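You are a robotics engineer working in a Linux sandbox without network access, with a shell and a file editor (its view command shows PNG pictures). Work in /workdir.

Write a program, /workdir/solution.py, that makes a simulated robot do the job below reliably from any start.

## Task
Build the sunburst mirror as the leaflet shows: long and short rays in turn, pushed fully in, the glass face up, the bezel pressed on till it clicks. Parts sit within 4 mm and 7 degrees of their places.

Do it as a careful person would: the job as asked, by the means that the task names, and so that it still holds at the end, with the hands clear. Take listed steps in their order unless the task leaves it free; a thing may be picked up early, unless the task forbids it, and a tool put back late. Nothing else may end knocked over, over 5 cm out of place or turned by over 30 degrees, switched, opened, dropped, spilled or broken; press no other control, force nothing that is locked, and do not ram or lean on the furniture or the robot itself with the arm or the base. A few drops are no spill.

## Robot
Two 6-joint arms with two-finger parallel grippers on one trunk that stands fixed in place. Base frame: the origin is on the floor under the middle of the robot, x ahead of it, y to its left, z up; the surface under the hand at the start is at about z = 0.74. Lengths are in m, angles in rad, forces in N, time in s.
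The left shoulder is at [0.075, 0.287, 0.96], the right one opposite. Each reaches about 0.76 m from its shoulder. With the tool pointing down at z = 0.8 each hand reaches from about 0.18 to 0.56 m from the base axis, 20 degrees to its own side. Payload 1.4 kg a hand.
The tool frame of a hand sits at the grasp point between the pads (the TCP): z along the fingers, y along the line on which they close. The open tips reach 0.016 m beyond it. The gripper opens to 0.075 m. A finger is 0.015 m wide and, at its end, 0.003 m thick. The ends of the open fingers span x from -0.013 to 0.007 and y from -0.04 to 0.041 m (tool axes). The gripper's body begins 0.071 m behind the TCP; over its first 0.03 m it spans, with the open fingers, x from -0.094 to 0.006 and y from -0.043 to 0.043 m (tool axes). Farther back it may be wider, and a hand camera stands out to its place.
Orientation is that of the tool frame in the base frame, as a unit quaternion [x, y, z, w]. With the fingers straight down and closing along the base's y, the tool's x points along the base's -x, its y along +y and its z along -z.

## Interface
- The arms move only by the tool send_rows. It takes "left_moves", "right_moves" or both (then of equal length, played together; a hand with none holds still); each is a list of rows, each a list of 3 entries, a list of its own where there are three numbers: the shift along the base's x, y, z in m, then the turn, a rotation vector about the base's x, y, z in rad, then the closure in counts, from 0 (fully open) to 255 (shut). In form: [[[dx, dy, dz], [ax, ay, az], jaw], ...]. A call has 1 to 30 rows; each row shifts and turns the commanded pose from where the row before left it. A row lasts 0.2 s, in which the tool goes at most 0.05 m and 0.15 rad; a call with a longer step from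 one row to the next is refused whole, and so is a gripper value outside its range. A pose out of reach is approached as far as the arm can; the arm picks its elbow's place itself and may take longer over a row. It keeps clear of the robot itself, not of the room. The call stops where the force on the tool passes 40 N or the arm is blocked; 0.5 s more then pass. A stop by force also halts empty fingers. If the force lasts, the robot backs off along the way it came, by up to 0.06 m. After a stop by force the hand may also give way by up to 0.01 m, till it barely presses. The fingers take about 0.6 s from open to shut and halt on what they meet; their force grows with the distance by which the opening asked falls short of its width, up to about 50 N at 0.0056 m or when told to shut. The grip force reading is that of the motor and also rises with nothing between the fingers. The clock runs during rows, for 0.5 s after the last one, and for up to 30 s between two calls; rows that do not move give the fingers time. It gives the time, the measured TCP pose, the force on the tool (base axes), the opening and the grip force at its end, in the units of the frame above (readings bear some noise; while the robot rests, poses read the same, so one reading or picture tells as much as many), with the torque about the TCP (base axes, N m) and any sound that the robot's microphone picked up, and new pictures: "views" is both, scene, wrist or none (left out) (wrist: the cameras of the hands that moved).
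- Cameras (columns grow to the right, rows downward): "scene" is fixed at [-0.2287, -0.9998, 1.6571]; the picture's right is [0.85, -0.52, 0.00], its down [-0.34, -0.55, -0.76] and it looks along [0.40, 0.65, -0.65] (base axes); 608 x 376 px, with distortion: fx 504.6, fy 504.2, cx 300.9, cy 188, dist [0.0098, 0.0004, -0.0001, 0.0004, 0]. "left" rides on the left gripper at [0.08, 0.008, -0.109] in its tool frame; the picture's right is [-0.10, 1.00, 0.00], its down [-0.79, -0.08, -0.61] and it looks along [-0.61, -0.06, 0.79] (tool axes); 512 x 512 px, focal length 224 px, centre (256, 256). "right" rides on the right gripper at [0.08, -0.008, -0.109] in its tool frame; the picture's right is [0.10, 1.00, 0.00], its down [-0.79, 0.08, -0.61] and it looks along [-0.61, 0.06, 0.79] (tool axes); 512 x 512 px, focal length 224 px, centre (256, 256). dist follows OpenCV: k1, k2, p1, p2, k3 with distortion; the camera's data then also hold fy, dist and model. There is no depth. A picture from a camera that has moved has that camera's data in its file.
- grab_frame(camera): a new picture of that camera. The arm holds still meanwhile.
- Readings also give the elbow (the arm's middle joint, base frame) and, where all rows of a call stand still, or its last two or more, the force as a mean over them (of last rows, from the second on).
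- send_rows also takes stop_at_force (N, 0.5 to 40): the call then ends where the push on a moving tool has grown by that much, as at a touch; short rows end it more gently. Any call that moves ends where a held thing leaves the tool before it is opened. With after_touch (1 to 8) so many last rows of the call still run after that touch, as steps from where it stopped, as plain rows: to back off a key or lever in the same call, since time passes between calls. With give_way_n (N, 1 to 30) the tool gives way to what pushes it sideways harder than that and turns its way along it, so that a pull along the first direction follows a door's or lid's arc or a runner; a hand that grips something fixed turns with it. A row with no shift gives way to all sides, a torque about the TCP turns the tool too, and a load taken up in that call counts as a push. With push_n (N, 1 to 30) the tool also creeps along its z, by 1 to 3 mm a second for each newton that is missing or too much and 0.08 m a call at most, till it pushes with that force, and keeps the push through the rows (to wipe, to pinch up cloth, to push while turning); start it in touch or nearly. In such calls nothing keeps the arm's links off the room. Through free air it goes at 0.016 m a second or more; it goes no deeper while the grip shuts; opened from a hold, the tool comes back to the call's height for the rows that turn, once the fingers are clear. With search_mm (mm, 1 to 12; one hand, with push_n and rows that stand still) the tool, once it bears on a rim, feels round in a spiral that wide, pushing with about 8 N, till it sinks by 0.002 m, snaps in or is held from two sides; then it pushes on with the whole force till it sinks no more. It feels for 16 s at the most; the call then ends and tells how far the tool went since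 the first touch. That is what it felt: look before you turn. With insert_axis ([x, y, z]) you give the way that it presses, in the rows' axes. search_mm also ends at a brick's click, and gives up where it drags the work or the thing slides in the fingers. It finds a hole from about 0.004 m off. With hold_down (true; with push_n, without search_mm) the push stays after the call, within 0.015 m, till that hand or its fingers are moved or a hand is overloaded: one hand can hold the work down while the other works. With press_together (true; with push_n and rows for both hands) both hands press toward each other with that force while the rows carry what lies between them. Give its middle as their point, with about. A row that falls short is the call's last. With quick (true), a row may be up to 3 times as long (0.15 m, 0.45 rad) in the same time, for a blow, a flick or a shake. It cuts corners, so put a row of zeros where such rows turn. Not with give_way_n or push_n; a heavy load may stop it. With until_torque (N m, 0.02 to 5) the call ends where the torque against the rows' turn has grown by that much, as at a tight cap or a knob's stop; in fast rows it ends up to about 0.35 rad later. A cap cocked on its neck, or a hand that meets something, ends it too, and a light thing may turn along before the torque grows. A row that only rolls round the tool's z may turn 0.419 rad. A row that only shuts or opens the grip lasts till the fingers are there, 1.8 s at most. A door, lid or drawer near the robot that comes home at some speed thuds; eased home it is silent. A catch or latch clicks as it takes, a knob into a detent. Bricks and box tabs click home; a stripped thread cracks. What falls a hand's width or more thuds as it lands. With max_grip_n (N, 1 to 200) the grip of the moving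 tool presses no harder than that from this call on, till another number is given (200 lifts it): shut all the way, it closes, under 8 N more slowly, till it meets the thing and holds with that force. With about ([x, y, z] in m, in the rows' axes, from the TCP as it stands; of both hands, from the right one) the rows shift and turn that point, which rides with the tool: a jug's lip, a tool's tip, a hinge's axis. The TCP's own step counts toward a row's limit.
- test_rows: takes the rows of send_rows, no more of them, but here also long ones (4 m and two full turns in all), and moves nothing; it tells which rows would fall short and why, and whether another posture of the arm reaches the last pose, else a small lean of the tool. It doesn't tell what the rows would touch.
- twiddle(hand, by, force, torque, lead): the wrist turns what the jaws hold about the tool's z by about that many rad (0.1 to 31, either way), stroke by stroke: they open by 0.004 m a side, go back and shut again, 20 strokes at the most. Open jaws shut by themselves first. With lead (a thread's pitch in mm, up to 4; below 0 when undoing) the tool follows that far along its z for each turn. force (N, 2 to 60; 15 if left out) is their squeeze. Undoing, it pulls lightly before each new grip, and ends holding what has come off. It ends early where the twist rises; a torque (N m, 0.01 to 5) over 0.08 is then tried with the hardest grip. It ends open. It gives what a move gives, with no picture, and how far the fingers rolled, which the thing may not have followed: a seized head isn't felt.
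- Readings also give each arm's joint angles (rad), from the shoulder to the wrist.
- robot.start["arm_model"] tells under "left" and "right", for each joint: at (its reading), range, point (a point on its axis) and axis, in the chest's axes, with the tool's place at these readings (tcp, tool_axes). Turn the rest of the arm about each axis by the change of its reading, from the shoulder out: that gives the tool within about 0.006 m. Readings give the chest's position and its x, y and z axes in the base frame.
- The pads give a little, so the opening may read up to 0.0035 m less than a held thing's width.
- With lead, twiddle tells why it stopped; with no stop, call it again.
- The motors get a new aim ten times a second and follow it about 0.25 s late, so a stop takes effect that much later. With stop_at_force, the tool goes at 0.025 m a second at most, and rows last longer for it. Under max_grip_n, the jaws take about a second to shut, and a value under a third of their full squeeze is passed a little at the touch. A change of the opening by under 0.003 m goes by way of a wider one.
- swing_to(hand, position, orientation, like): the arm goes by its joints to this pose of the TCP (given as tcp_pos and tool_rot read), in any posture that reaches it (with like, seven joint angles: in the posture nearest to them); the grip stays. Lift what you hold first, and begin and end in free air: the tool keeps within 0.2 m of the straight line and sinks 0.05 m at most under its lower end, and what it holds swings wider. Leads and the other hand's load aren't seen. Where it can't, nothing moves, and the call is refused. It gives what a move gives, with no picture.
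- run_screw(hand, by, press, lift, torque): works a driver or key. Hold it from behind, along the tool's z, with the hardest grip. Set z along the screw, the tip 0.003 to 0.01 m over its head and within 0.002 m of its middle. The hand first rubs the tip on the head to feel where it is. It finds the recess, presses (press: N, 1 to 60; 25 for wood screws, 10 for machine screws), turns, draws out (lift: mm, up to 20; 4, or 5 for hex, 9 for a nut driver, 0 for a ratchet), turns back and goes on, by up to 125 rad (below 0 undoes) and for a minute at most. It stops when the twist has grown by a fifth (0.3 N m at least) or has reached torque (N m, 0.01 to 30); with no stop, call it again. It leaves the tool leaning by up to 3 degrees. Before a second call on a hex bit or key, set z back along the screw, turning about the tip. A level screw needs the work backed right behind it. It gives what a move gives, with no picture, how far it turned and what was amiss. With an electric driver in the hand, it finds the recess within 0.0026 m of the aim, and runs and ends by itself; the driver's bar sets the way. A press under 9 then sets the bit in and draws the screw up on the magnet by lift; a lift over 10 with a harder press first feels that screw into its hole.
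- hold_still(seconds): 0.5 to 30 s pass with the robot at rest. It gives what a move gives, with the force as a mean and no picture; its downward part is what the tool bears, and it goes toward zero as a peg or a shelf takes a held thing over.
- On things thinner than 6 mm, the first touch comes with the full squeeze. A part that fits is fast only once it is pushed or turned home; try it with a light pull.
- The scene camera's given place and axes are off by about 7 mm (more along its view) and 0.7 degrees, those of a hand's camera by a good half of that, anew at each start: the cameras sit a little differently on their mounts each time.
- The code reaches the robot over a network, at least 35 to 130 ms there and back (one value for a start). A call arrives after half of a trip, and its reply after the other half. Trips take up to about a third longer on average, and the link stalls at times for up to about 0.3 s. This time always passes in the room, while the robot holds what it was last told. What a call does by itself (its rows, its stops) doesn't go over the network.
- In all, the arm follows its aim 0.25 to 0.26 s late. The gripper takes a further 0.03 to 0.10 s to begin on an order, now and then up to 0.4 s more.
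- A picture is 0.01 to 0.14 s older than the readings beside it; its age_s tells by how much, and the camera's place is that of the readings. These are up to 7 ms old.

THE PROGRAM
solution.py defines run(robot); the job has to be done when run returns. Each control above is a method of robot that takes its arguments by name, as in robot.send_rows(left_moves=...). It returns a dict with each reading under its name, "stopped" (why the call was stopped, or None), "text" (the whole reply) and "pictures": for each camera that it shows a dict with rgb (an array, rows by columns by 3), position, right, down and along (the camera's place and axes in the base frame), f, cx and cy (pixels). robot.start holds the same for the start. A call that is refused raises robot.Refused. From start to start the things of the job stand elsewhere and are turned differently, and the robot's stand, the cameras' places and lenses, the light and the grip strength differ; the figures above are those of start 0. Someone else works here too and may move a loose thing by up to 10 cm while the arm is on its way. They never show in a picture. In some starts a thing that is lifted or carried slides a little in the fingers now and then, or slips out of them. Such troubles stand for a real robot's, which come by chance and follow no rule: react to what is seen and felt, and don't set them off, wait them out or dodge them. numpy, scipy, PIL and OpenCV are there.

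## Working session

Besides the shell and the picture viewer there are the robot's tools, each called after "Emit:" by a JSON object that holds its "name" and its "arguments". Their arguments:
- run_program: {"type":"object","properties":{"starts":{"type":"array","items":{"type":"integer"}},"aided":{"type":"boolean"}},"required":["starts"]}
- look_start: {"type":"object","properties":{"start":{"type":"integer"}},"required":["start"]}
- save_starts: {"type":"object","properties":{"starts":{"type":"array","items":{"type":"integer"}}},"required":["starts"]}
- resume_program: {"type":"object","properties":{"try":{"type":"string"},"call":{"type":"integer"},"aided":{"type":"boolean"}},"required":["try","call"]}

Start 0 reads:
time_s: 0.0
left_tcp_pos: [0.2541, 0.1015, 1.0061]
left_tool_rot: [0.005, 1.0, 0.0, 0.001]
left_contact_force: [0.6, 0.9, 0.1]
left_torque: [-0.02, 0.0, 0.02]
left_grip_width: 0.075
left_finger_force: 0.1
left_joint angles: [0.696, 0.148, 0.0, 1.562, 1.429, 1.573, 0.688]
left_elbow: [0.1051, 0.2619, 1.221]
right_tcp_pos: [0.2899, -0.1633, 1.0241]
right_tool_rot: [-0.005, 1.0, 0.007, -0.003]
right_contact_force: [0.1, -0.2, 0.2]
right_torque: [-0.01, -0.01, -0.04]
right_grip_width: 0.075
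right_finger_force: 0.0
right_joint angles: [0.456, 0.141, 0.0, 1.499, 1.499, 1.555, 0.445]
right_elbow: [0.1111, -0.2749, 1.2212]
chest position: [-0.0, -0.0001, 0.9599]
chest axes: [[1.0, 0.0, 0.0], [0.0, 1.0, 0.0], [0.0, 0.0, 1.0]]
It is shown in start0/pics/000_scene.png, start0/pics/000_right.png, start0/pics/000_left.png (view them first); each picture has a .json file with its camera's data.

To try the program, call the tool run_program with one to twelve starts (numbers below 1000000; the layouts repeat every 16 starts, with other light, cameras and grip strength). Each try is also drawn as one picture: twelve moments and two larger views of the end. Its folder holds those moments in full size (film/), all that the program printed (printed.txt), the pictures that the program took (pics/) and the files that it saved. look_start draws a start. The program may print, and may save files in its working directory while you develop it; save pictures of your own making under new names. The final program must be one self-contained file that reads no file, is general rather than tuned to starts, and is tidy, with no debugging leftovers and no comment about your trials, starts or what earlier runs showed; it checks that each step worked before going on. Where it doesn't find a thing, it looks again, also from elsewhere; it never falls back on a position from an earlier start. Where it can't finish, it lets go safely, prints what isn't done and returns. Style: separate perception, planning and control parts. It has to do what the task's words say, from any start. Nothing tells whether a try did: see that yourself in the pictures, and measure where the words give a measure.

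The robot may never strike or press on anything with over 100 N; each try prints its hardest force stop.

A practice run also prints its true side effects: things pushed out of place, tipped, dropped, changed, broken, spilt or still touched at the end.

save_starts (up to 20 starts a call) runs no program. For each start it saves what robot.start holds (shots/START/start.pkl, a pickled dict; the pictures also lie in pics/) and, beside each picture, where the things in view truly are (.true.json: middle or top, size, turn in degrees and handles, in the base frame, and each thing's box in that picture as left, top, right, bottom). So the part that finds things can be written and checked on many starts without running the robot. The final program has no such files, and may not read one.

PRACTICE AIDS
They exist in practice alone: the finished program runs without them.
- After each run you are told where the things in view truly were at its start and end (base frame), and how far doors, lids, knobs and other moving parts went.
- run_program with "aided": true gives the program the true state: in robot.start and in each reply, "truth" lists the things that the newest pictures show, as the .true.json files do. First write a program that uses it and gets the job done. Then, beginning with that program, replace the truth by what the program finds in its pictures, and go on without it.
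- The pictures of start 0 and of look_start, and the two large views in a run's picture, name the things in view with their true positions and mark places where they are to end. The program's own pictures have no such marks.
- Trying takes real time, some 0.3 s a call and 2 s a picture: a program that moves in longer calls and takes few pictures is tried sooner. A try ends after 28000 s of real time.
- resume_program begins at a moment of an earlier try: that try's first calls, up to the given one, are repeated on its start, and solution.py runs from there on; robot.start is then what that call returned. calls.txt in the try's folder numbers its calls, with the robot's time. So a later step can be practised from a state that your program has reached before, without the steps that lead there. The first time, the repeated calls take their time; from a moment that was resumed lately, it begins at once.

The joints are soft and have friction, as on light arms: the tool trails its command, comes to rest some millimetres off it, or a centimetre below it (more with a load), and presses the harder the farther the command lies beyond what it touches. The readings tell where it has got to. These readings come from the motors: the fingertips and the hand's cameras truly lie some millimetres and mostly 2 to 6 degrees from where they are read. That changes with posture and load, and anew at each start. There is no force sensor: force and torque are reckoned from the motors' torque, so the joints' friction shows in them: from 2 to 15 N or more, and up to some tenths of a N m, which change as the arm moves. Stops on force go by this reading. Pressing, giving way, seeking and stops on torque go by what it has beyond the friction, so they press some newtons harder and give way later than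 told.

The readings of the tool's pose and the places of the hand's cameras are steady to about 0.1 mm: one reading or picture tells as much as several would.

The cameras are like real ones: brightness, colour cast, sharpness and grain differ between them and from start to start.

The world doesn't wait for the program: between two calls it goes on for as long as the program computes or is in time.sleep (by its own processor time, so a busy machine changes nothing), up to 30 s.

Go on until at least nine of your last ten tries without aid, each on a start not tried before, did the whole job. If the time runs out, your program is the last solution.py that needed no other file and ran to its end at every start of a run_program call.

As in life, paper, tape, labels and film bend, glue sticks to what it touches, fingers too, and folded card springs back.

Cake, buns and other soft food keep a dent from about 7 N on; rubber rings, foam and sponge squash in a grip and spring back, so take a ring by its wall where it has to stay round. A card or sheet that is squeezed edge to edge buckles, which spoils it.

```bash
cd /workdir && ls -laR . | head -50 && cat start0/pics/*.json; nproc; free -g; python3 -c "import cv2, scipy, numpy; print(cv2.__version__, scipy.__version__, numpy.__version__)"
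```

```text
.:
total 16
drwxr-xr-x  4 agent agent 4096 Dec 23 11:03 .
drwxr-xr-x 22 root  root  4096 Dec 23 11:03 ..
drwxr-xr-x  2 agent agent 4096 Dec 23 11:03 pics
drwxr-xr-x  3 agent agent 4096 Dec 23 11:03 start0

./pics:
total 8
drwxr-xr-x 2 agent agent 4096 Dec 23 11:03 .
drwxr-xr-x 4 agent agent 4096 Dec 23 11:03 ..

./start0:
total 12
drwxr-xr-x 3 agent agent 4096 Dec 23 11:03 .
drwxr-xr-x 4 agent agent 4096 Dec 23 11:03 ..
drwxr-xr-x 2 agent agent 4096 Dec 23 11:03 pics

./start0/pics:
total 1116
drwxr-xr-x 2 agent agent   4096 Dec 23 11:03 .
drwxr-xr-x 3 agent agent   4096 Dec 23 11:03 ..
-rw-r--r-- 1 agent agent    199 Jan  1  1970 000_left.json
-rw-r--r-- 1 agent agent 369723 Jan  1  1970 000_left.png
-rw-r--r-- 1 agent agent    198 Jan  1  1970 000_right.json
-rw-r--r-- 1 agent agent 416428 Jan  1  1970 000_right.png
-rw-r--r-- 1 agent agent    276 Jan  1  1970 000_scene.json
-rw-r--r-- 1 agent agent 329765 Jan  1  1970 000_scene.png
{"position": [0.1747, 0.1103, 1.1163], "right": [0.1085, 0.9941, 0.0002], "down": [0.7844, -0.0858, 0.6142], "along": [0.6107, -0.0665, -0.7891], "f": 224.5, "cx": 256.0, "cy": 256.0, "age_s": 0.109}{"position": [0.2103, -0.1748, 1.1335], "right": [-0.1071, 0.9941, 0.0155], "down": [0.7891, 0.0755, 0.6097], "along": [0.605, 0.0775, -0.7926], "f": 224.5, "cx": 256.0, "cy": 256.0, "age_s": 0.115}{"position": [-0.2287, -0.9998, 1.6571], "right": [0.854, -0.5203, 0.0], "down": [-0.3368, -0.5527, -0.7623], "along": [0.3967, 0.651, -0.6472], "f": 504.6, "cx": 300.9, "cy": 188.0, "fy": 504.2, "dist": [0.0098, 0.0004, -0.0001, 0.0004, 0], "model": "radial", "age_s": 0.118}2
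               total        used        free      shared  buff/cache   available
Mem:               3           0           3           0           0           3
Swap:              0           0           0
4.12.0 1.16.1 2.3.5
```

View /workdir/start0/pics/000_scene.png

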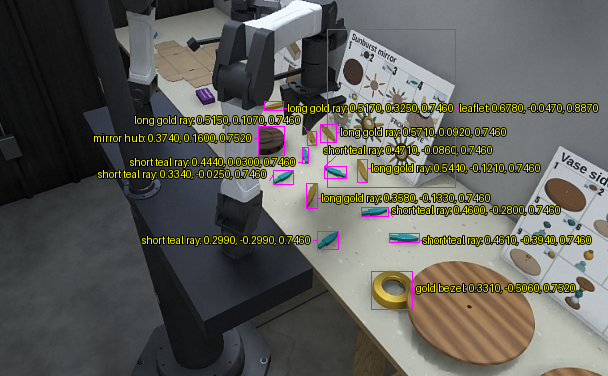

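View /workdir/start0/pics/000_right.png

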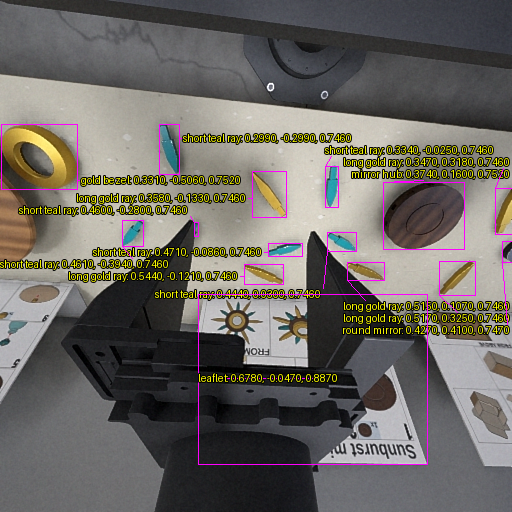

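View /workdir/start0/pics/000_left.png

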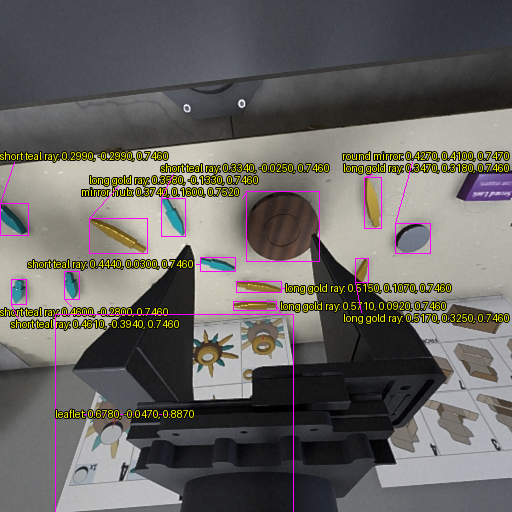

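Emit:
{"name": "save_starts", "arguments": {"starts": [0,1,2,3,4,5,6,7,8,9,10,11,12,13,14,15]}}

```text
shots/0: start.pkl, pics/000_scene.true.json, pics/000_right.true.json, pics/000_left.true.json
shots/1: start.pkl, pics/000_scene.true.json, pics/000_right.true.json, pics/000_left.true.json
shots/2: start.pkl, pics/000_scene.true.json, pics/000_right.true.json, pics/000_left.true.json
shots/3: start.pkl, pics/000_scene.true.json, pics/000_right.true.json, pics/000_left.true.json
shots/4: start.pkl, pics/000_scene.true.json, pics/000_right.true.json, pics/000_left.true.json
shots/5: start.pkl, pics/000_scene.true.json, pics/000_right.true.json, pics/000_left.true.json
shots/6: start.pkl, pics/000_scene.true.json, pics/000_right.true.json, pics/000_left.true.json
shots/7: start.pkl, pics/000_scene.true.json, pics/000_right.true.json, pics/000_left.true.json
shots/8: start.pkl, pics/000_scene.true.json, pics/000_right.true.json, pics/000_left.true.json
shots/9: start.pkl, pics/000_scene.true.json, pics/000_right.true.json, pics/000_left.true.json
shots/10: start.pkl, pics/000_scene.true.json, pics/000_right.true.json, pics/000_left.true.json
shots/11: start.pkl, pics/000_scene.true.json, pics/000_right.true.json, pics/000_left.true.json
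shots/12: start.pkl, pics/000_scene.true.json, pics/000_right.true.json, pics/000_left.true.json
shots/13: start.pkl, pics/000_scene.true.json, pics/000_right.true.json, pics/000_left.true.json
shots/14: start.pkl, pics/000_scene.true.json, pics/000_right.true.json, pics/000_left.true.json
shots/15: start.pkl, pics/000_scene.true.json, pics/000_right.true.json, pics/000_left.true.json
```

Emit:
{"name": "look_start", "arguments": {"start": 1}}

```text
time_s: 0.0
left_tcp_pos: [0.3666, 0.2769, 0.9599]
left_tool_rot: [0.002, 1.0, -0.001, 0.002]
left_contact_force: [-1.2, 0.3, 0.2]
left_torque: [0.01, 0.01, -0.01]
left_grip_width: 0.0749
left_finger_force: 0.0
left_joint angles: [0.066, 0.3, 0.0, 1.557, 1.281, 1.571, 0.063]
left_elbow: [0.158, 0.293, 1.2119]
right_tcp_pos: [0.3145, -0.1067, 0.9602]
right_tool_rot: [-0.01, 1.0, 0.002, 0.001]
right_contact_force: [-2.0, 0.8, 0.0]
right_torque: [0.02, -0.01, -0.04]
right_grip_width: 0.0749
right_finger_force: 0.1
right_joint angles: [0.576, 0.321, 0.0, 1.529, 1.288, 1.569, 0.555]
right_elbow: [0.1471, -0.2439, 1.2099]
chest position: [0.0001, -0.0001, 0.9598]
chest axes: [[1.0, 0.0, 0.0], [0.0, 1.0, 0.0], [0.0, 0.0, 1.0]]
pictures: runs/002_start1/pics/000_scene.png, runs/002_start1/pics/000_right.png, runs/002_start1/pics/000_left.png
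```

```bash
cd /workdir && ls -la shots/0 shots/0/pics; cat shots/0/pics/000_right.true.json; echo; python3 -c "
import pickle
d=pickle.load(open('shots/0/start.pkl','rb'))
for k,v in d.items():
    if k=='pictures':
        for c,p in v.items(): print(c,{a:(b.shape if a=='rgb' else b) for a,b in p.items()})
    else: print(k,':',v)
"
```

```text
shots/0:
total 2224
drwxr-xr-x  3 agent agent    4096 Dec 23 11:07 .
drwxr-xr-x 18 agent agent    4096 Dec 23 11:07 ..
drwxr-xr-x  2 agent agent    4096 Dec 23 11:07 pics
-rw-r--r--  1 agent agent 2263493 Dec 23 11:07 start.pkl

shots/0/pics:
total 1108
drwxr-xr-x 2 agent agent   4096 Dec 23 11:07 .
drwxr-xr-x 3 agent agent   4096 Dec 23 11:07 ..
-rw-r--r-- 1 agent agent    199 Jan  1  1970 000_left.json
-rw-r--r-- 1 agent agent 364518 Jan  1  1970 000_left.png
-rw-r--r-- 1 agent agent   2709 Jan  1  1970 000_left.true.json
-rw-r--r-- 1 agent agent    198 Jan  1  1970 000_right.json
-rw-r--r-- 1 agent agent 414239 Jan  1  1970 000_right.png
-rw-r--r-- 1 agent agent   2773 Jan  1  1970 000_right.true.json
-rw-r--r-- 1 agent agent    276 Jan  1  1970 000_scene.json
-rw-r--r-- 1 agent agent 317329 Jan  1  1970 000_scene.png
-rw-r--r-- 1 agent agent   2746 Jan  1  1970 000_scene.true.json
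{"time_s": 0.0, "things": [{"name": "mirror hub", "centre": [0.374, 0.16, 0.752], "size": [0.128, 0.128, 0.025], "yaw": -14.0, "tilt": 0, "foot_top_z": [0.74, 0.765], "box": [383, 182, 464, 249]}, {"name": "long gold ray", "centre": [0.571, 0.092, 0.746], "size": [0.099, 0.017, 0.012], "yaw": -98.0, "tilt": 0, "foot_top_z": [0.74, 0.752]}, {"name": "short teal ray", "centre": [0.444, 0.03, 0.746], "size": [0.071, 0.017, 0.012], "yaw": 65.0, "tilt": 0, "foot_top_z": [0.74, 0.752], "box": [327, 232, 356, 251]}, {"name": "long gold ray", "centre": [0.544, -0.121, 0.746], "size": [0.099, 0.017, 0.012], "yaw": -114.0, "tilt": 0, "foot_top_z": [0.74, 0.752], "box": [244, 264, 283, 284]}, {"name": "short teal ray", "centre": [0.46, -0.28, 0.746], "size": [0.071, 0.017, 0.012], "yaw": -21.0, "tilt": 0, "foot_top_z": [0.74, 0.752], "box": [194, 222, 198, 236]}, {"name": "long gold ray", "centre": [0.358, -0.133, 0.746], "size": [0.099, 0.017, 0.012], "yaw": -138.0, "tilt": 0, "foot_top_z": [0.74, 0.752], "box": [252, 171, 286, 217]}, {"name": "short teal ray", "centre": [0.471, -0.086, 0.746], "size": [0.071, 0.017, 0.012], "yaw": 113.0, "tilt": 0, "foot_top_z": [0.74, 0.752], "box": [268, 243, 302, 256]}, {"name": "long gold ray", "centre": [0.347, 0.318, 0.746], "size": [0.099, 0.017, 0.012], "yaw": -159.0, "tilt": 0, "foot_top_z": [0.74, 0.752], "box": [495, 188, 512, 234]}, {"name": "short teal ray", "centre": [0.334, -0.025, 0.746], "size": [0.071, 0.017, 0.012], "yaw": 10.0, "tilt": 0, "foot_top_z": [0.74, 0.752], "box": [325, 166, 338, 207]}, {"name": "long gold ray", "centre": [0.515, 0.107, 0.746], "size": [0.099, 0.017, 0.012], "yaw": 71.0, "tilt": 0, "foot_top_z": [0.74, 0.752], "box": [347, 262, 384, 280]}, {"name": "short teal ray", "centre": [0.299, -0.299, 0.746],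 "size": [0.071, 0.017, 0.012], "yaw": 12.0, "tilt": 0, "foot_top_z": [0.74, 0.752], "box": [159, 124, 179, 174]}, {"name": "long gold ray", "centre": [0.517, 0.325, 0.746], "size": [0.099, 0.017, 0.012], "yaw": 172.0, "tilt": 0, "foot_top_z": [0.74, 0.752], "box": [439, 261, 475, 295]}, {"name": "short teal ray", "centre": [0.461, -0.394, 0.746], "size": [0.071, 0.017, 0.012], "yaw": -38.0, "tilt": 0, "foot_top_z": [0.74, 0.752], "box": [122, 220, 143, 246]}, {"name": "round mirror", "centre": [0.427, 0.41, 0.747], "size": [0.058, 0.058, 0.014], "yaw": -8.0, "tilt": 0, "foot_top_z": [0.74, 0.754], "box": [502, 241, 512, 262]}, {"name": "gold bezel", "centre": [0.331, -0.506, 0.752], "size": [0.094, 0.094, 0.025], "yaw": -23.0, "tilt": 0, "foot_top_z": [0.74, 0.765], "box": [1, 124, 77, 189]}, {"name": "leaflet", "centre": [0.678, -0.047, 0.887], "size": [0.42, 0.121, 0.295], "yaw": -89.0, "tilt": 0, "foot_top_z": [0.74, 1.035], "box": [198, 294, 427, 464]}]}
stopped : None
text : time_s: 0.0
left_tcp_pos: [0.2541, 0.1015, 1.0061]
left_tool_rot: [0.005, 1.0, 0.0, 0.001]
left_contact_force: [0.6, 0.9, 0.1]
left_torque: [-0.02, 0.0, 0.02]
left_grip_width: 0.075
left_finger_force: 0.1
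left_joint angles: [0.696, 0.148, 0.0, 1.562, 1.429, 1.573, 0.688]
left_elbow: [0.1051, 0.2619, 1.221]
right_tcp_pos: [0.2899, -0.1633, 1.0241]
right_tool_rot: [-0.005, 1.0, 0.007, -0.003]
right_contact_force: [0.1, -0.2, 0.2]
right_torque: [-0.01, -0.01, -0.04]
right_grip_width: 0.075
right_finger_force: 0.0
right_joint angles: [0.456, 0.141, 0.0, 1.499, 1.499, 1.555, 0.445]
right_elbow: [0.1111, -0.2749, 1.2212]
chest position: [-0.0, -0.0001, 0.9599]
chest axes: [[1.0, 0.0, 0.0], [0.0, 1.0, 0.0], [0.0, 0.0, 1.0]]
time_s : 0.0
left_tcp_pos : [0.2541, 0.1015, 1.0061]
left_tool_rot : [0.005, 1.0, 0.0, 0.001]
left_contact_force : [0.6, 0.9, 0.1]
left_torque : [-0.02, 0.0, 0.02]
left_grip_width : 0.075
left_finger_force : 0.1
left_joint angles : [0.696, 0.148, 0.0, 1.562, 1.429, 1.573, 0.688]
left_elbow : [0.1051, 0.2619, 1.221]
right_tcp_pos : [0.2899, -0.1633, 1.0241]
right_tool_rot : [-0.005, 1.0, 0.007, -0.003]
right_contact_force : [0.1, -0.2, 0.2]
right_torque : [-0.01, -0.01, -0.04]
right_grip_width : 0.075
right_finger_force : 0.0
right_joint angles : [0.456, 0.141, 0.0, 1.499, 1.499, 1.555, 0.445]
right_elbow : [0.1111, -0.2749, 1.2212]
chest position : [-0.0, -0.0001, 0.9599]
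chest axes : [[1.0, 0.0, 0.0], [0.0, 1.0, 0.0], [0.0, 0.0, 1.0]]
scene {'position': array([-0.2287, -0.9998,  1.6571]), 'right': array([ 0.854 , -0.5203,  0.    ]), 'down': array([-0.3368, -0.5527, -0.7623]), 'along': array([ 0.3967,  0.651 , -0.6472]), 'f': 504.6, 'cx': 300.9, 'cy': 188.0, 'fy': 504.2, 'dist': array([ 0.0098,  0.0004, -0.0001,  0.0004,  0.    ]), 'model': 'radial', 'age_s': 0.118, 'rgb': (376, 608, 3)}
right {'position': array([ 0.2103, -0.1748,  1.1335]), 'right': array([-0.1071,  0.9941,  0.0155]), 'down': array([0.7891, 0.0755, 0.6097]), 'along': array([ 0.605 ,  0.0775, -0.7926]), 'f': 224.5, 'cx': 256.0, 'cy': 256.0, 'age_s': 0.115, 'rgb': (512, 512, 3)}
left {'position': array([0.1747, 0.1103, 1.1163]), 'right': array([1.085e-01, 9.941e-01, 2.000e-04]), 'down': array([ 0.7844, -0.0858,  0.6142]), 'along': array([ 0.6107, -0.0665, -0.7891]), 'f': 224.5, 'cx': 256.0, 'cy': 256.0, 'age_s': 0.109, 'rgb': (512, 512, 3)}
arm_model : {'left': {'at': [0.69708, 0.14765, 0.0, 1.56224, 1.4296, 1.57219, 0.68714], 'range': [[-2.58309, 3.01942], [-1.53589, 2.05949], [0.0, 0.0], [0.03491, 3.05433], [-1.53589, 1.53589], [0.03491, 3.10669], [-2.05949, 2.05949]], 'point': [[0.06, 0.3, -0.0409], [0.0753, 0.2871, 0.0], [0.0753, 0.2871, 0.0], [0.1051, 0.2622, 0.2611], [0.2975, 0.1011, 0.2866], [0.3279, 0.0757, 0.2127], [0.2977, 0.101, 0.1773]], 'axis': [[0.0, 0.0, -1.0], [0.6419, 0.7668, 0.0], [0.0, 0.0, 0.0], [0.6419, 0.7668, 0.0], [0.6419, 0.7668, 0.0], [0.7668, -0.6419, 0.0022], [-0.0025, 0.0003, 1.0]], 'slides': [False, False, False, False, False, False, False], 'tcp': [0.2541, 0.1014, 0.0462], 'tool_axes': [[-0.9999, 0.0099, -0.0025], [0.0099, 1.0, -0.0003], [0.0025, -0.0003, -1.0]]}, 'right': {'at': [0.45571, 0.14155, 0.0, 1.49924, 1.49906, 1.55544, 0.44488], 'range':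 [[-2.58309, 3.01942], [-1.53589, 2.05949], [0.0, 0.0], [0.03491, 3.05433], [-1.53589, 1.53589], [0.03491, 3.10669], [-2.05949, 2.05949]], 'point': [[0.06, -0.3, -0.0409], [0.0779, -0.2912, 0.0], [0.0779, -0.2912, 0.0], [0.1114, -0.2748, 0.2614], [0.3346, -0.1654, 0.3041], [0.3702, -0.148, 0.2302], [0.3346, -0.1648, 0.1948]], 'axis': [[0.0, 0.0, 1.0], [-0.44, 0.898, 0.0], [0.0, 0.0, 0.0], [-0.44, 0.898, 0.0], [-0.44, 0.898, 0.0], [-0.898, -0.44, -0.0019], [-0.005, 0.0146, -0.9999]], 'slides': [False, False, False, False, False, False, False], 'tcp': [0.2899, -0.1634, 0.064], 'tool_axes': [[-0.9999, -0.0108, 0.0048], [-0.0107, 0.9998, 0.0147], [-0.005, 0.0146, -0.9999]]}}
```

View /workdir/runs/002_start1/pics/000_scene.png

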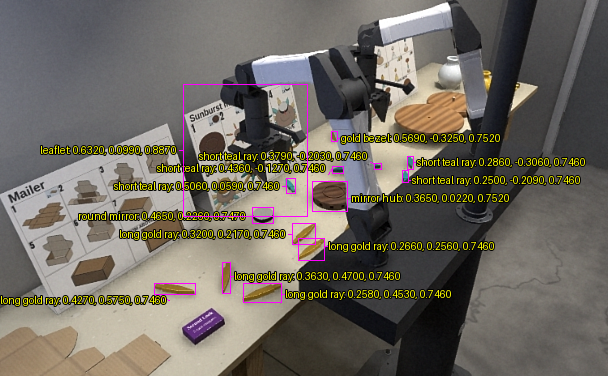

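```bash
cd /workdir && mkdir -p dev && cat > dev/layouts.py <<'E'
import json,pickle,glob,numpy as np,cv2
def things(s):
    out=[]
    for c in ['scene','left','right']:
        for t in json.load(open(f'/workdir/shots/{s}/pics/000_{c}.true.json'))['things']:
            if not any(o['name']==t['name'] and o.get('centre')==t.get('centre') for o in out): out.append(t)
    return out
if __name__=='__main__':
    tiles=[];sc=[]
    for s in range(16):
        T=things(s)
        im=np.full((300,480,3),255,np.uint8)
        P=lambda x,y:(int(240-y*300),int(290-x*300))
        for r in (0.56,):
            for sy in (.3,-.3): cv2.circle(im,P(.06,sy),int(.5*300),(200,200,200))
        names={}
        for t in T:
            names[t['name']]=names.get(t['name'],0)+1
            x,y,_=t['centre'];a=np.radians(t['yaw']);L=t['size'][0]/2
            if 'ray' in t['name'] or 'leaf' in t['name']:
                col=(0,170,220) if 'gold' in t['name'] else (160,160,0) if 'teal' in t['name'] else (0,0,0)
                cv2.arrowedLine(im,P(x-L*np.cos(a),y-L*np.sin(a)),P(x+L*np.cos(a),y+L*np.sin(a)),col,2)
            else:
                cv2.circle(im,P(x,y),int(L*300),{'mirror hub':(20,50,100),'round mirror':(128,128,128)}.get(t['name'],(0,170,220)),2)
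        cv2.putText(im,str(s),(5,20),0,.7,(0,0,0),2);cv2.rectangle(im,(0,0),(479,299),(0,0,0))
        tiles.append(im)
        print(s,names)
        for t in T:
            if 'ray' not in t['name']: print('   ',{k:v for k,v in t.items() if k!='box'})
        print('   ',set((t['name'],tuple(t['size']),t['tilt']) for t in T if 'ray' in t['name']))
        sc.append(cv2.imread(f'/workdir/shots/{s}/pics/000_scene.png'))
    cv2.imwrite('/workdir/dev/layouts.png',np.vstack([np.hstack(tiles[i*4:i*4+4]) for i in range(4)]))
    cv2.imwrite('/workdir/dev/scenes.jpg',cv2.resize(np.vstack([np.hstack(sc[i*4:i*4+4]) for i in range(4)]),None,fx=.82,fy=.82))
E
python3 dev/layouts.py
```

```text
0 {'mirror hub': 1, 'long gold ray': 6, 'short teal ray': 6, 'round mirror': 1, 'gold bezel': 1, 'leaflet': 1}
    {'name': 'mirror hub', 'centre': [0.374, 0.16, 0.752], 'size': [0.128, 0.128, 0.025], 'yaw': -14.0, 'tilt': 0, 'foot_top_z': [0.74, 0.765]}
    {'name': 'round mirror', 'centre': [0.427, 0.41, 0.747], 'size': [0.058, 0.058, 0.014], 'yaw': -8.0, 'tilt': 0, 'foot_top_z': [0.74, 0.754]}
    {'name': 'gold bezel', 'centre': [0.331, -0.506, 0.752], 'size': [0.094, 0.094, 0.025], 'yaw': -23.0, 'tilt': 0, 'foot_top_z': [0.74, 0.765]}
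    {'name': 'leaflet', 'centre': [0.678, -0.047, 0.887], 'size': [0.42, 0.121, 0.295], 'yaw': -89.0, 'tilt': 0, 'foot_top_z': [0.74, 1.035]}
    {('long gold ray', (0.099, 0.017, 0.012), 0), ('short teal ray', (0.071, 0.017, 0.012), 0)}
1 {'mirror hub': 1, 'long gold ray': 6, 'short teal ray': 6, 'round mirror': 1, 'gold bezel': 1, 'leaflet': 1}
    {'name': 'mirror hub', 'centre': [0.365, 0.022, 0.752], 'size': [0.128, 0.128, 0.025], 'yaw': 61.0, 'tilt': 0, 'foot_top_z': [0.74, 0.765]}
    {'name': 'round mirror', 'centre': [0.465, 0.226, 0.747], 'size': [0.058, 0.058, 0.014], 'yaw': -114.0, 'tilt': 0, 'foot_top_z': [0.74, 0.754]}
    {'name': 'gold bezel', 'centre': [0.569, -0.325, 0.752], 'size': [0.094, 0.094, 0.025], 'yaw': 33.0, 'tilt': 0, 'foot_top_z': [0.74, 0.765]}
    {'name': 'leaflet', 'centre': [0.632, 0.099, 0.887], 'size': [0.42, 0.121, 0.295], 'yaw': -91.0, 'tilt': 0, 'foot_top_z': [0.74, 1.035]}
    {('long gold ray', (0.099, 0.017, 0.012), 0), ('short teal ray', (0.071, 0.017, 0.012), 0)}
2 {'mirror hub': 1, 'long gold ray': 6, 'short teal ray': 6, 'round mirror': 1, 'gold bezel': 1, 'leaflet': 1}
    {'name': 'mirror hub', 'centre': [0.44, 0.08, 0.752], 'size': [0.128, 0.128, 0.025], 'yaw': -90.0, 'tilt': 0, 'foot_top_z': [0.74, 0.765]}
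    {'name': 'round mirror', 'centre': [0.354, 0.303, 0.747], 'size': [0.058, 0.058, 0.014], 'yaw': 21.0, 'tilt': 0, 'foot_top_z': [0.74, 0.754]}
    {'name': 'gold bezel', 'centre': [0.606, -0.332, 0.752], 'size': [0.094, 0.094, 0.025], 'yaw': -33.0, 'tilt': 0, 'foot_top_z': [0.74, 0.765]}
    {'name': 'leaflet', 'centre': [0.679, 0.08, 0.887], 'size': [0.42, 0.121, 0.295], 'yaw': -90.0, 'tilt': 0, 'foot_top_z': [0.74, 1.035]}
    {('long gold ray', (0.099, 0.017, 0.012), 0), ('short teal ray', (0.071, 0.017, 0.012), 0)}
3 {'mirror hub': 1, 'long gold ray': 6, 'short teal ray': 6, 'round mirror': 1, 'gold bezel': 1, 'stopper pack': 1}
    {'name': 'mirror hub', 'centre': [0.312, -0.063, 0.752], 'size': [0.128, 0.128, 0.025], 'yaw': -25.0, 'tilt': 0, 'foot_top_z': [0.74, 0.765]}
    {'name': 'round mirror', 'centre': [0.449, 0.041, 0.747], 'size': [0.058, 0.058, 0.014], 'yaw': -71.0, 'tilt': 0, 'foot_top_z': [0.74, 0.754]}
    {'name': 'gold bezel', 'centre': [0.429, -0.242, 0.752], 'size': [0.094, 0.094, 0.025], 'yaw': -83.0, 'tilt': 0, 'foot_top_z': [0.74, 0.765]}
    {'name': 'stopper pack', 'centre': [0.285, 0.56, 0.75], 'size': [0.08, 0.045, 0.02], 'yaw': -95.0, 'tilt': 0, 'foot_top_z': [0.74, 0.76]}
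    {('long gold ray', (0.099, 0.017, 0.012), 0), ('short teal ray', (0.071, 0.017, 0.012), 0)}
4 {'mirror hub': 1, 'long gold ray': 6, 'short teal ray': 6, 'round mirror': 1, 'gold bezel': 1, 'leaflet': 1}
    {'name': 'mirror hub', 'centre': [0.475, 0.134, 0.752], 'size': [0.128, 0.128, 0.025], 'yaw': -1.0, 'tilt': 0, 'foot_top_z': [0.74, 0.765]}
    {'name': 'round mirror', 'centre': [0.348, 0.459, 0.747], 'size': [0.058, 0.058, 0.014], 'yaw': 129.0, 'tilt': 0, 'foot_top_z': [0.74, 0.754]}
    {'name': 'gold bezel', 'centre': [0.393, -0.266, 0.752], 'size': [0.094, 0.094, 0.025], 'yaw': 102.0, 'tilt': 0, 'foot_top_z': [0.74, 0.765]}
    {'name': 'leaflet', 'centre': [0.676, 0.022, 0.887], 'size': [0.42, 0.121, 0.295], 'yaw': -89.0, 'tilt': 0, 'foot_top_z': [0.74, 1.035]}
    {('long gold ray', (0.099, 0.017, 0.012), 0), ('short teal ray', (0.071, 0.017, 0.012), 0)}
5 {'mirror hub': 1, 'long gold ray': 6, 'short teal ray': 6, 'round mirror': 1, 'gold bezel': 1, 'stopper pack': 1}
    {'name': 'mirror hub', 'centre': [0.53, 0.081, 0.752], 'size': [0.128, 0.128, 0.025], 'yaw': -1.0, 'tilt': 0, 'foot_top_z': [0.74, 0.765]}
    {'name': 'round mirror', 'centre': [0.519, 0.345, 0.747], 'size': [0.058, 0.058, 0.014], 'yaw': -86.0, 'tilt': 0, 'foot_top_z': [0.74, 0.754]}
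    {'name': 'gold bezel', 'centre': [0.353, -0.362, 0.752], 'size': [0.094, 0.094, 0.025], 'yaw': -153.0, 'tilt': 0, 'foot_top_z': [0.74, 0.765]}
    {'name': 'stopper pack', 'centre': [0.335, 0.56, 0.75], 'size': [0.08, 0.045, 0.02], 'yaw': -95.0, 'tilt': 0, 'foot_top_z': [0.74, 0.76]}
    {('long gold ray', (0.099, 0.017, 0.012), 0), ('short teal ray', (0.071, 0.017, 0.012), 0)}
6 {'mirror hub': 1, 'long gold ray': 6, 'short teal ray': 6, 'round mirror': 1, 'gold bezel': 1, 'leaflet': 1}
    {'name': 'mirror hub', 'centre': [0.317, 0.079, 0.752], 'size': [0.128, 0.128, 0.025], 'yaw': -179.0, 'tilt': 0, 'foot_top_z': [0.74, 0.765]}
    {'name': 'round mirror', 'centre': [0.45, 0.382, 0.747], 'size': [0.058, 0.058, 0.014], 'yaw': 165.0, 'tilt': 0, 'foot_top_z': [0.74, 0.754]}
    {'name': 'gold bezel', 'centre': [0.436, -0.213, 0.752], 'size': [0.094, 0.094, 0.025], 'yaw': -106.0, 'tilt': 0, 'foot_top_z': [0.74, 0.765]}
    {'name': 'leaflet', 'centre': [0.629, 0.08, 0.887], 'size': [0.42, 0.121, 0.295], 'yaw': -90.0, 'tilt': 0, 'foot_top_z': [0.74, 1.035]}
    {('long gold ray', (0.099, 0.017, 0.012), 0), ('short teal ray', (0.071, 0.017, 0.012), 0)}
7 {'mirror hub': 1, 'long gold ray': 6, 'short teal ray': 6, 'round mirror': 1, 'gold bezel': 1, 'stopper pack': 1}
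    {'name': 'mirror hub', 'centre': [0.481, -0.029, 0.752], 'size': [0.128, 0.128, 0.025], 'yaw': 180.0, 'tilt': 0, 'foot_top_z': [0.74, 0.765]}
    {'name': 'round mirror', 'centre': [0.46, 0.349, 0.747], 'size': [0.058, 0.058, 0.014], 'yaw': 73.0, 'tilt': 0, 'foot_top_z': [0.74, 0.754]}
    {'name': 'gold bezel', 'centre': [0.465, -0.513, 0.752], 'size': [0.094, 0.094, 0.025], 'yaw': 124.0, 'tilt': 0, 'foot_top_z': [0.74, 0.765]}
    {'name': 'stopper pack', 'centre': [0.285, 0.46, 0.75], 'size': [0.08, 0.045, 0.02], 'yaw': -95.0, 'tilt': 0, 'foot_top_z': [0.74, 0.76]}
    {('long gold ray', (0.099, 0.017, 0.012), 0), ('short teal ray', (0.071, 0.017, 0.012), 0)}
8 {'mirror hub': 1, 'long gold ray': 6, 'short teal ray': 6, 'round mirror': 1, 'gold bezel': 1, 'oak table top': 1}
    {'name': 'mirror hub', 'centre': [0.37, -0.005, 0.752], 'size': [0.128, 0.128, 0.025], 'yaw': -88.0, 'tilt': 0, 'foot_top_z': [0.74, 0.765]}
    {'name': 'round mirror', 'centre': [0.355, 0.42, 0.747], 'size': [0.058, 0.058, 0.014], 'yaw': -180.0, 'tilt': 0, 'foot_top_z': [0.74, 0.754]}
    {'name': 'gold bezel', 'centre': [0.367, -0.407, 0.752], 'size': [0.094, 0.094, 0.025], 'yaw': 118.0, 'tilt': 0, 'foot_top_z': [0.74, 0.765]}
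    {'name': 'oak table top', 'centre': [0.4, -0.55, 0.796], 'size': [0.25, 0.25, 0.012], 'yaw': -90.0, 'tilt': 0, 'foot_top_z': [0.79, 0.802]}
    {('long gold ray', (0.099, 0.017, 0.012), 0), ('short teal ray', (0.071, 0.017, 0.012), 0)}
9 {'mirror hub': 1, 'long gold ray': 6, 'short teal ray': 6, 'round mirror': 1, 'gold bezel': 1, 'leaflet': 1}
    {'name': 'mirror hub', 'centre': [0.397, -0.019, 0.752], 'size': [0.128, 0.128, 0.025], 'yaw': 14.0, 'tilt': 0, 'foot_top_z': [0.74, 0.765]}
    {'name': 'round mirror', 'centre': [0.333, 0.261, 0.747], 'size': [0.058, 0.058, 0.014], 'yaw': -172.0, 'tilt': 0, 'foot_top_z': [0.74, 0.754]}
    {'name': 'gold bezel', 'centre': [0.281, -0.436, 0.752], 'size': [0.094, 0.094, 0.025], 'yaw': -118.0, 'tilt': 0, 'foot_top_z': [0.74, 0.765]}
    {'name': 'leaflet', 'centre': [0.559, -0.005, 0.887], 'size': [0.42, 0.121, 0.295], 'yaw': -92.0, 'tilt': 0, 'foot_top_z': [0.74, 1.035]}
    {('long gold ray', (0.099, 0.017, 0.012), 0), ('short teal ray', (0.071, 0.017, 0.012), 0)}
10 {'mirror hub': 1, 'long gold ray': 6, 'short teal ray': 6, 'round mirror': 1, 'gold bezel': 1, 'oak table top': 1}
    {'name': 'mirror hub', 'centre': [0.426, 0.065, 0.752], 'size': [0.128, 0.128, 0.025], 'yaw': 14.0, 'tilt': 0, 'foot_top_z': [0.74, 0.765]}
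    {'name': 'round mirror', 'centre': [0.418, 0.444, 0.747], 'size': [0.058, 0.058, 0.014], 'yaw': 118.0, 'tilt': 0, 'foot_top_z': [0.74, 0.754]}
    {'name': 'gold bezel', 'centre': [0.346, -0.268, 0.752], 'size': [0.094, 0.094, 0.025], 'yaw': 93.0, 'tilt': 0, 'foot_top_z': [0.74, 0.765]}
    {'name': 'oak table top', 'centre': [0.45, -0.55, 0.796], 'size': [0.25, 0.25, 0.012], 'yaw': -90.0, 'tilt': 0, 'foot_top_z': [0.79, 0.802]}
    {('long gold ray', (0.099, 0.017, 0.012), 0), ('short teal ray', (0.071, 0.017, 0.012), 0)}
11 {'mirror hub': 1, 'long gold ray': 6, 'short teal ray': 6, 'round mirror': 1, 'gold bezel': 1, 'stopper pack': 1}
    {'name': 'mirror hub', 'centre': [0.39, -0.02, 0.752], 'size': [0.128, 0.128, 0.025], 'yaw': -90.0, 'tilt': 0, 'foot_top_z': [0.74, 0.765]}
    {'name': 'round mirror', 'centre': [0.322, 0.369, 0.747], 'size': [0.058, 0.058, 0.014], 'yaw': 120.0, 'tilt': 0, 'foot_top_z': [0.74, 0.754]}
    {'name': 'gold bezel', 'centre': [0.454, -0.407, 0.752], 'size': [0.094, 0.094, 0.025], 'yaw': 146.0, 'tilt': 0, 'foot_top_z': [0.74, 0.765]}
    {'name': 'stopper pack', 'centre': [0.285, 0.51, 0.75], 'size': [0.08, 0.045, 0.02], 'yaw': -95.0, 'tilt': 0, 'foot_top_z': [0.74, 0.76]}
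    {('long gold ray', (0.099, 0.017, 0.012), 0), ('short teal ray', (0.071, 0.017, 0.012), 0)}
12 {'mirror hub': 1, 'long gold ray': 6, 'short teal ray': 6, 'round mirror': 1, 'gold bezel': 1, 'oak table top': 1}
    {'name': 'mirror hub', 'centre': [0.548, 0.107, 0.752], 'size': [0.128, 0.128, 0.025], 'yaw': 152.0, 'tilt': 0, 'foot_top_z': [0.74, 0.765]}
    {'name': 'round mirror', 'centre': [0.565, 0.528, 0.747], 'size': [0.058, 0.058, 0.014], 'yaw': -150.0, 'tilt': 0, 'foot_top_z': [0.74, 0.754]}
    {'name': 'gold bezel', 'centre': [0.506, -0.235, 0.752], 'size': [0.094, 0.094, 0.025], 'yaw': 0.0, 'tilt': 0, 'foot_top_z': [0.74, 0.765]}
    {'name': 'oak table top', 'centre': [0.45, -0.5, 0.796], 'size': [0.25, 0.25, 0.012], 'yaw': -90.0, 'tilt': 0, 'foot_top_z': [0.79, 0.802]}
    {('long gold ray', (0.099, 0.017, 0.012), 0), ('short teal ray', (0.071, 0.017, 0.012), 0)}
13 {'mirror hub': 1, 'long gold ray': 6, 'short teal ray': 6, 'round mirror': 1, 'gold bezel': 1, 'leaflet': 1}
    {'name': 'mirror hub', 'centre': [0.518, 0.034, 0.752], 'size': [0.128, 0.128, 0.025], 'yaw': -177.0, 'tilt': 0, 'foot_top_z': [0.74, 0.765]}
    {'name': 'round mirror', 'centre': [0.491, 0.326, 0.747], 'size': [0.058, 0.058, 0.014], 'yaw': -90.0, 'tilt': 0, 'foot_top_z': [0.74, 0.754]}
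    {'name': 'gold bezel', 'centre': [0.6, -0.445, 0.752], 'size': [0.094, 0.094, 0.025], 'yaw': -161.0, 'tilt': 0, 'foot_top_z': [0.74, 0.765]}
    {'name': 'leaflet', 'centre': [0.72, -0.012, 0.887], 'size': [0.42, 0.121, 0.295], 'yaw': -88.0, 'tilt': 0, 'foot_top_z': [0.74, 1.035]}
    {('long gold ray', (0.099, 0.017, 0.012), 0), ('short teal ray', (0.071, 0.017, 0.012), 0)}
14 {'mirror hub': 1, 'long gold ray': 6, 'short teal ray': 6, 'round mirror': 1, 'gold bezel': 1, 'stopper pack': 1}
    {'name': 'mirror hub', 'centre': [0.479, -0.146, 0.752], 'size': [0.128, 0.128, 0.025], 'yaw': 179.0, 'tilt': 0, 'foot_top_z': [0.74, 0.765]}
    {'name': 'round mirror', 'centre': [0.371, 0.371, 0.747], 'size': [0.058, 0.058, 0.014], 'yaw': 127.0, 'tilt': 0, 'foot_top_z': [0.74, 0.754]}
    {'name': 'gold bezel', 'centre': [0.337, -0.07, 0.752], 'size': [0.094, 0.094, 0.025], 'yaw': -99.0, 'tilt': 0, 'foot_top_z': [0.74, 0.765]}
    {'name': 'stopper pack', 'centre': [0.285, 0.51, 0.75], 'size': [0.08, 0.045, 0.02], 'yaw': -95.0, 'tilt': 0, 'foot_top_z': [0.74, 0.76]}
    {('long gold ray', (0.099, 0.017, 0.012), 0), ('short teal ray', (0.071, 0.017, 0.012), 0)}
15 {'mirror hub': 1, 'long gold ray': 6, 'short teal ray': 6, 'round mirror': 1, 'gold bezel': 1, 'leaflet': 1}
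    {'name': 'mirror hub', 'centre': [0.503, 0.073, 0.752], 'size': [0.128, 0.128, 0.025], 'yaw': -73.0, 'tilt': 0, 'foot_top_z': [0.74, 0.765]}
    {'name': 'round mirror', 'centre': [0.543, 0.422, 0.747], 'size': [0.058, 0.058, 0.014], 'yaw': 81.0, 'tilt': 0, 'foot_top_z': [0.74, 0.754]}
    {'name': 'gold bezel', 'centre': [0.52, -0.211, 0.752], 'size': [0.094, 0.094, 0.025], 'yaw': -84.0, 'tilt': 0, 'foot_top_z': [0.74, 0.765]}
    {'name': 'leaflet', 'centre': [0.733, 0.099, 0.887], 'size': [0.42, 0.121, 0.295], 'yaw': -90.0, 'tilt': 0, 'foot_top_z': [0.74, 1.035]}
    {('long gold ray', (0.099, 0.017, 0.012), 0), ('short teal ray', (0.071, 0.017, 0.012), 0)}
```

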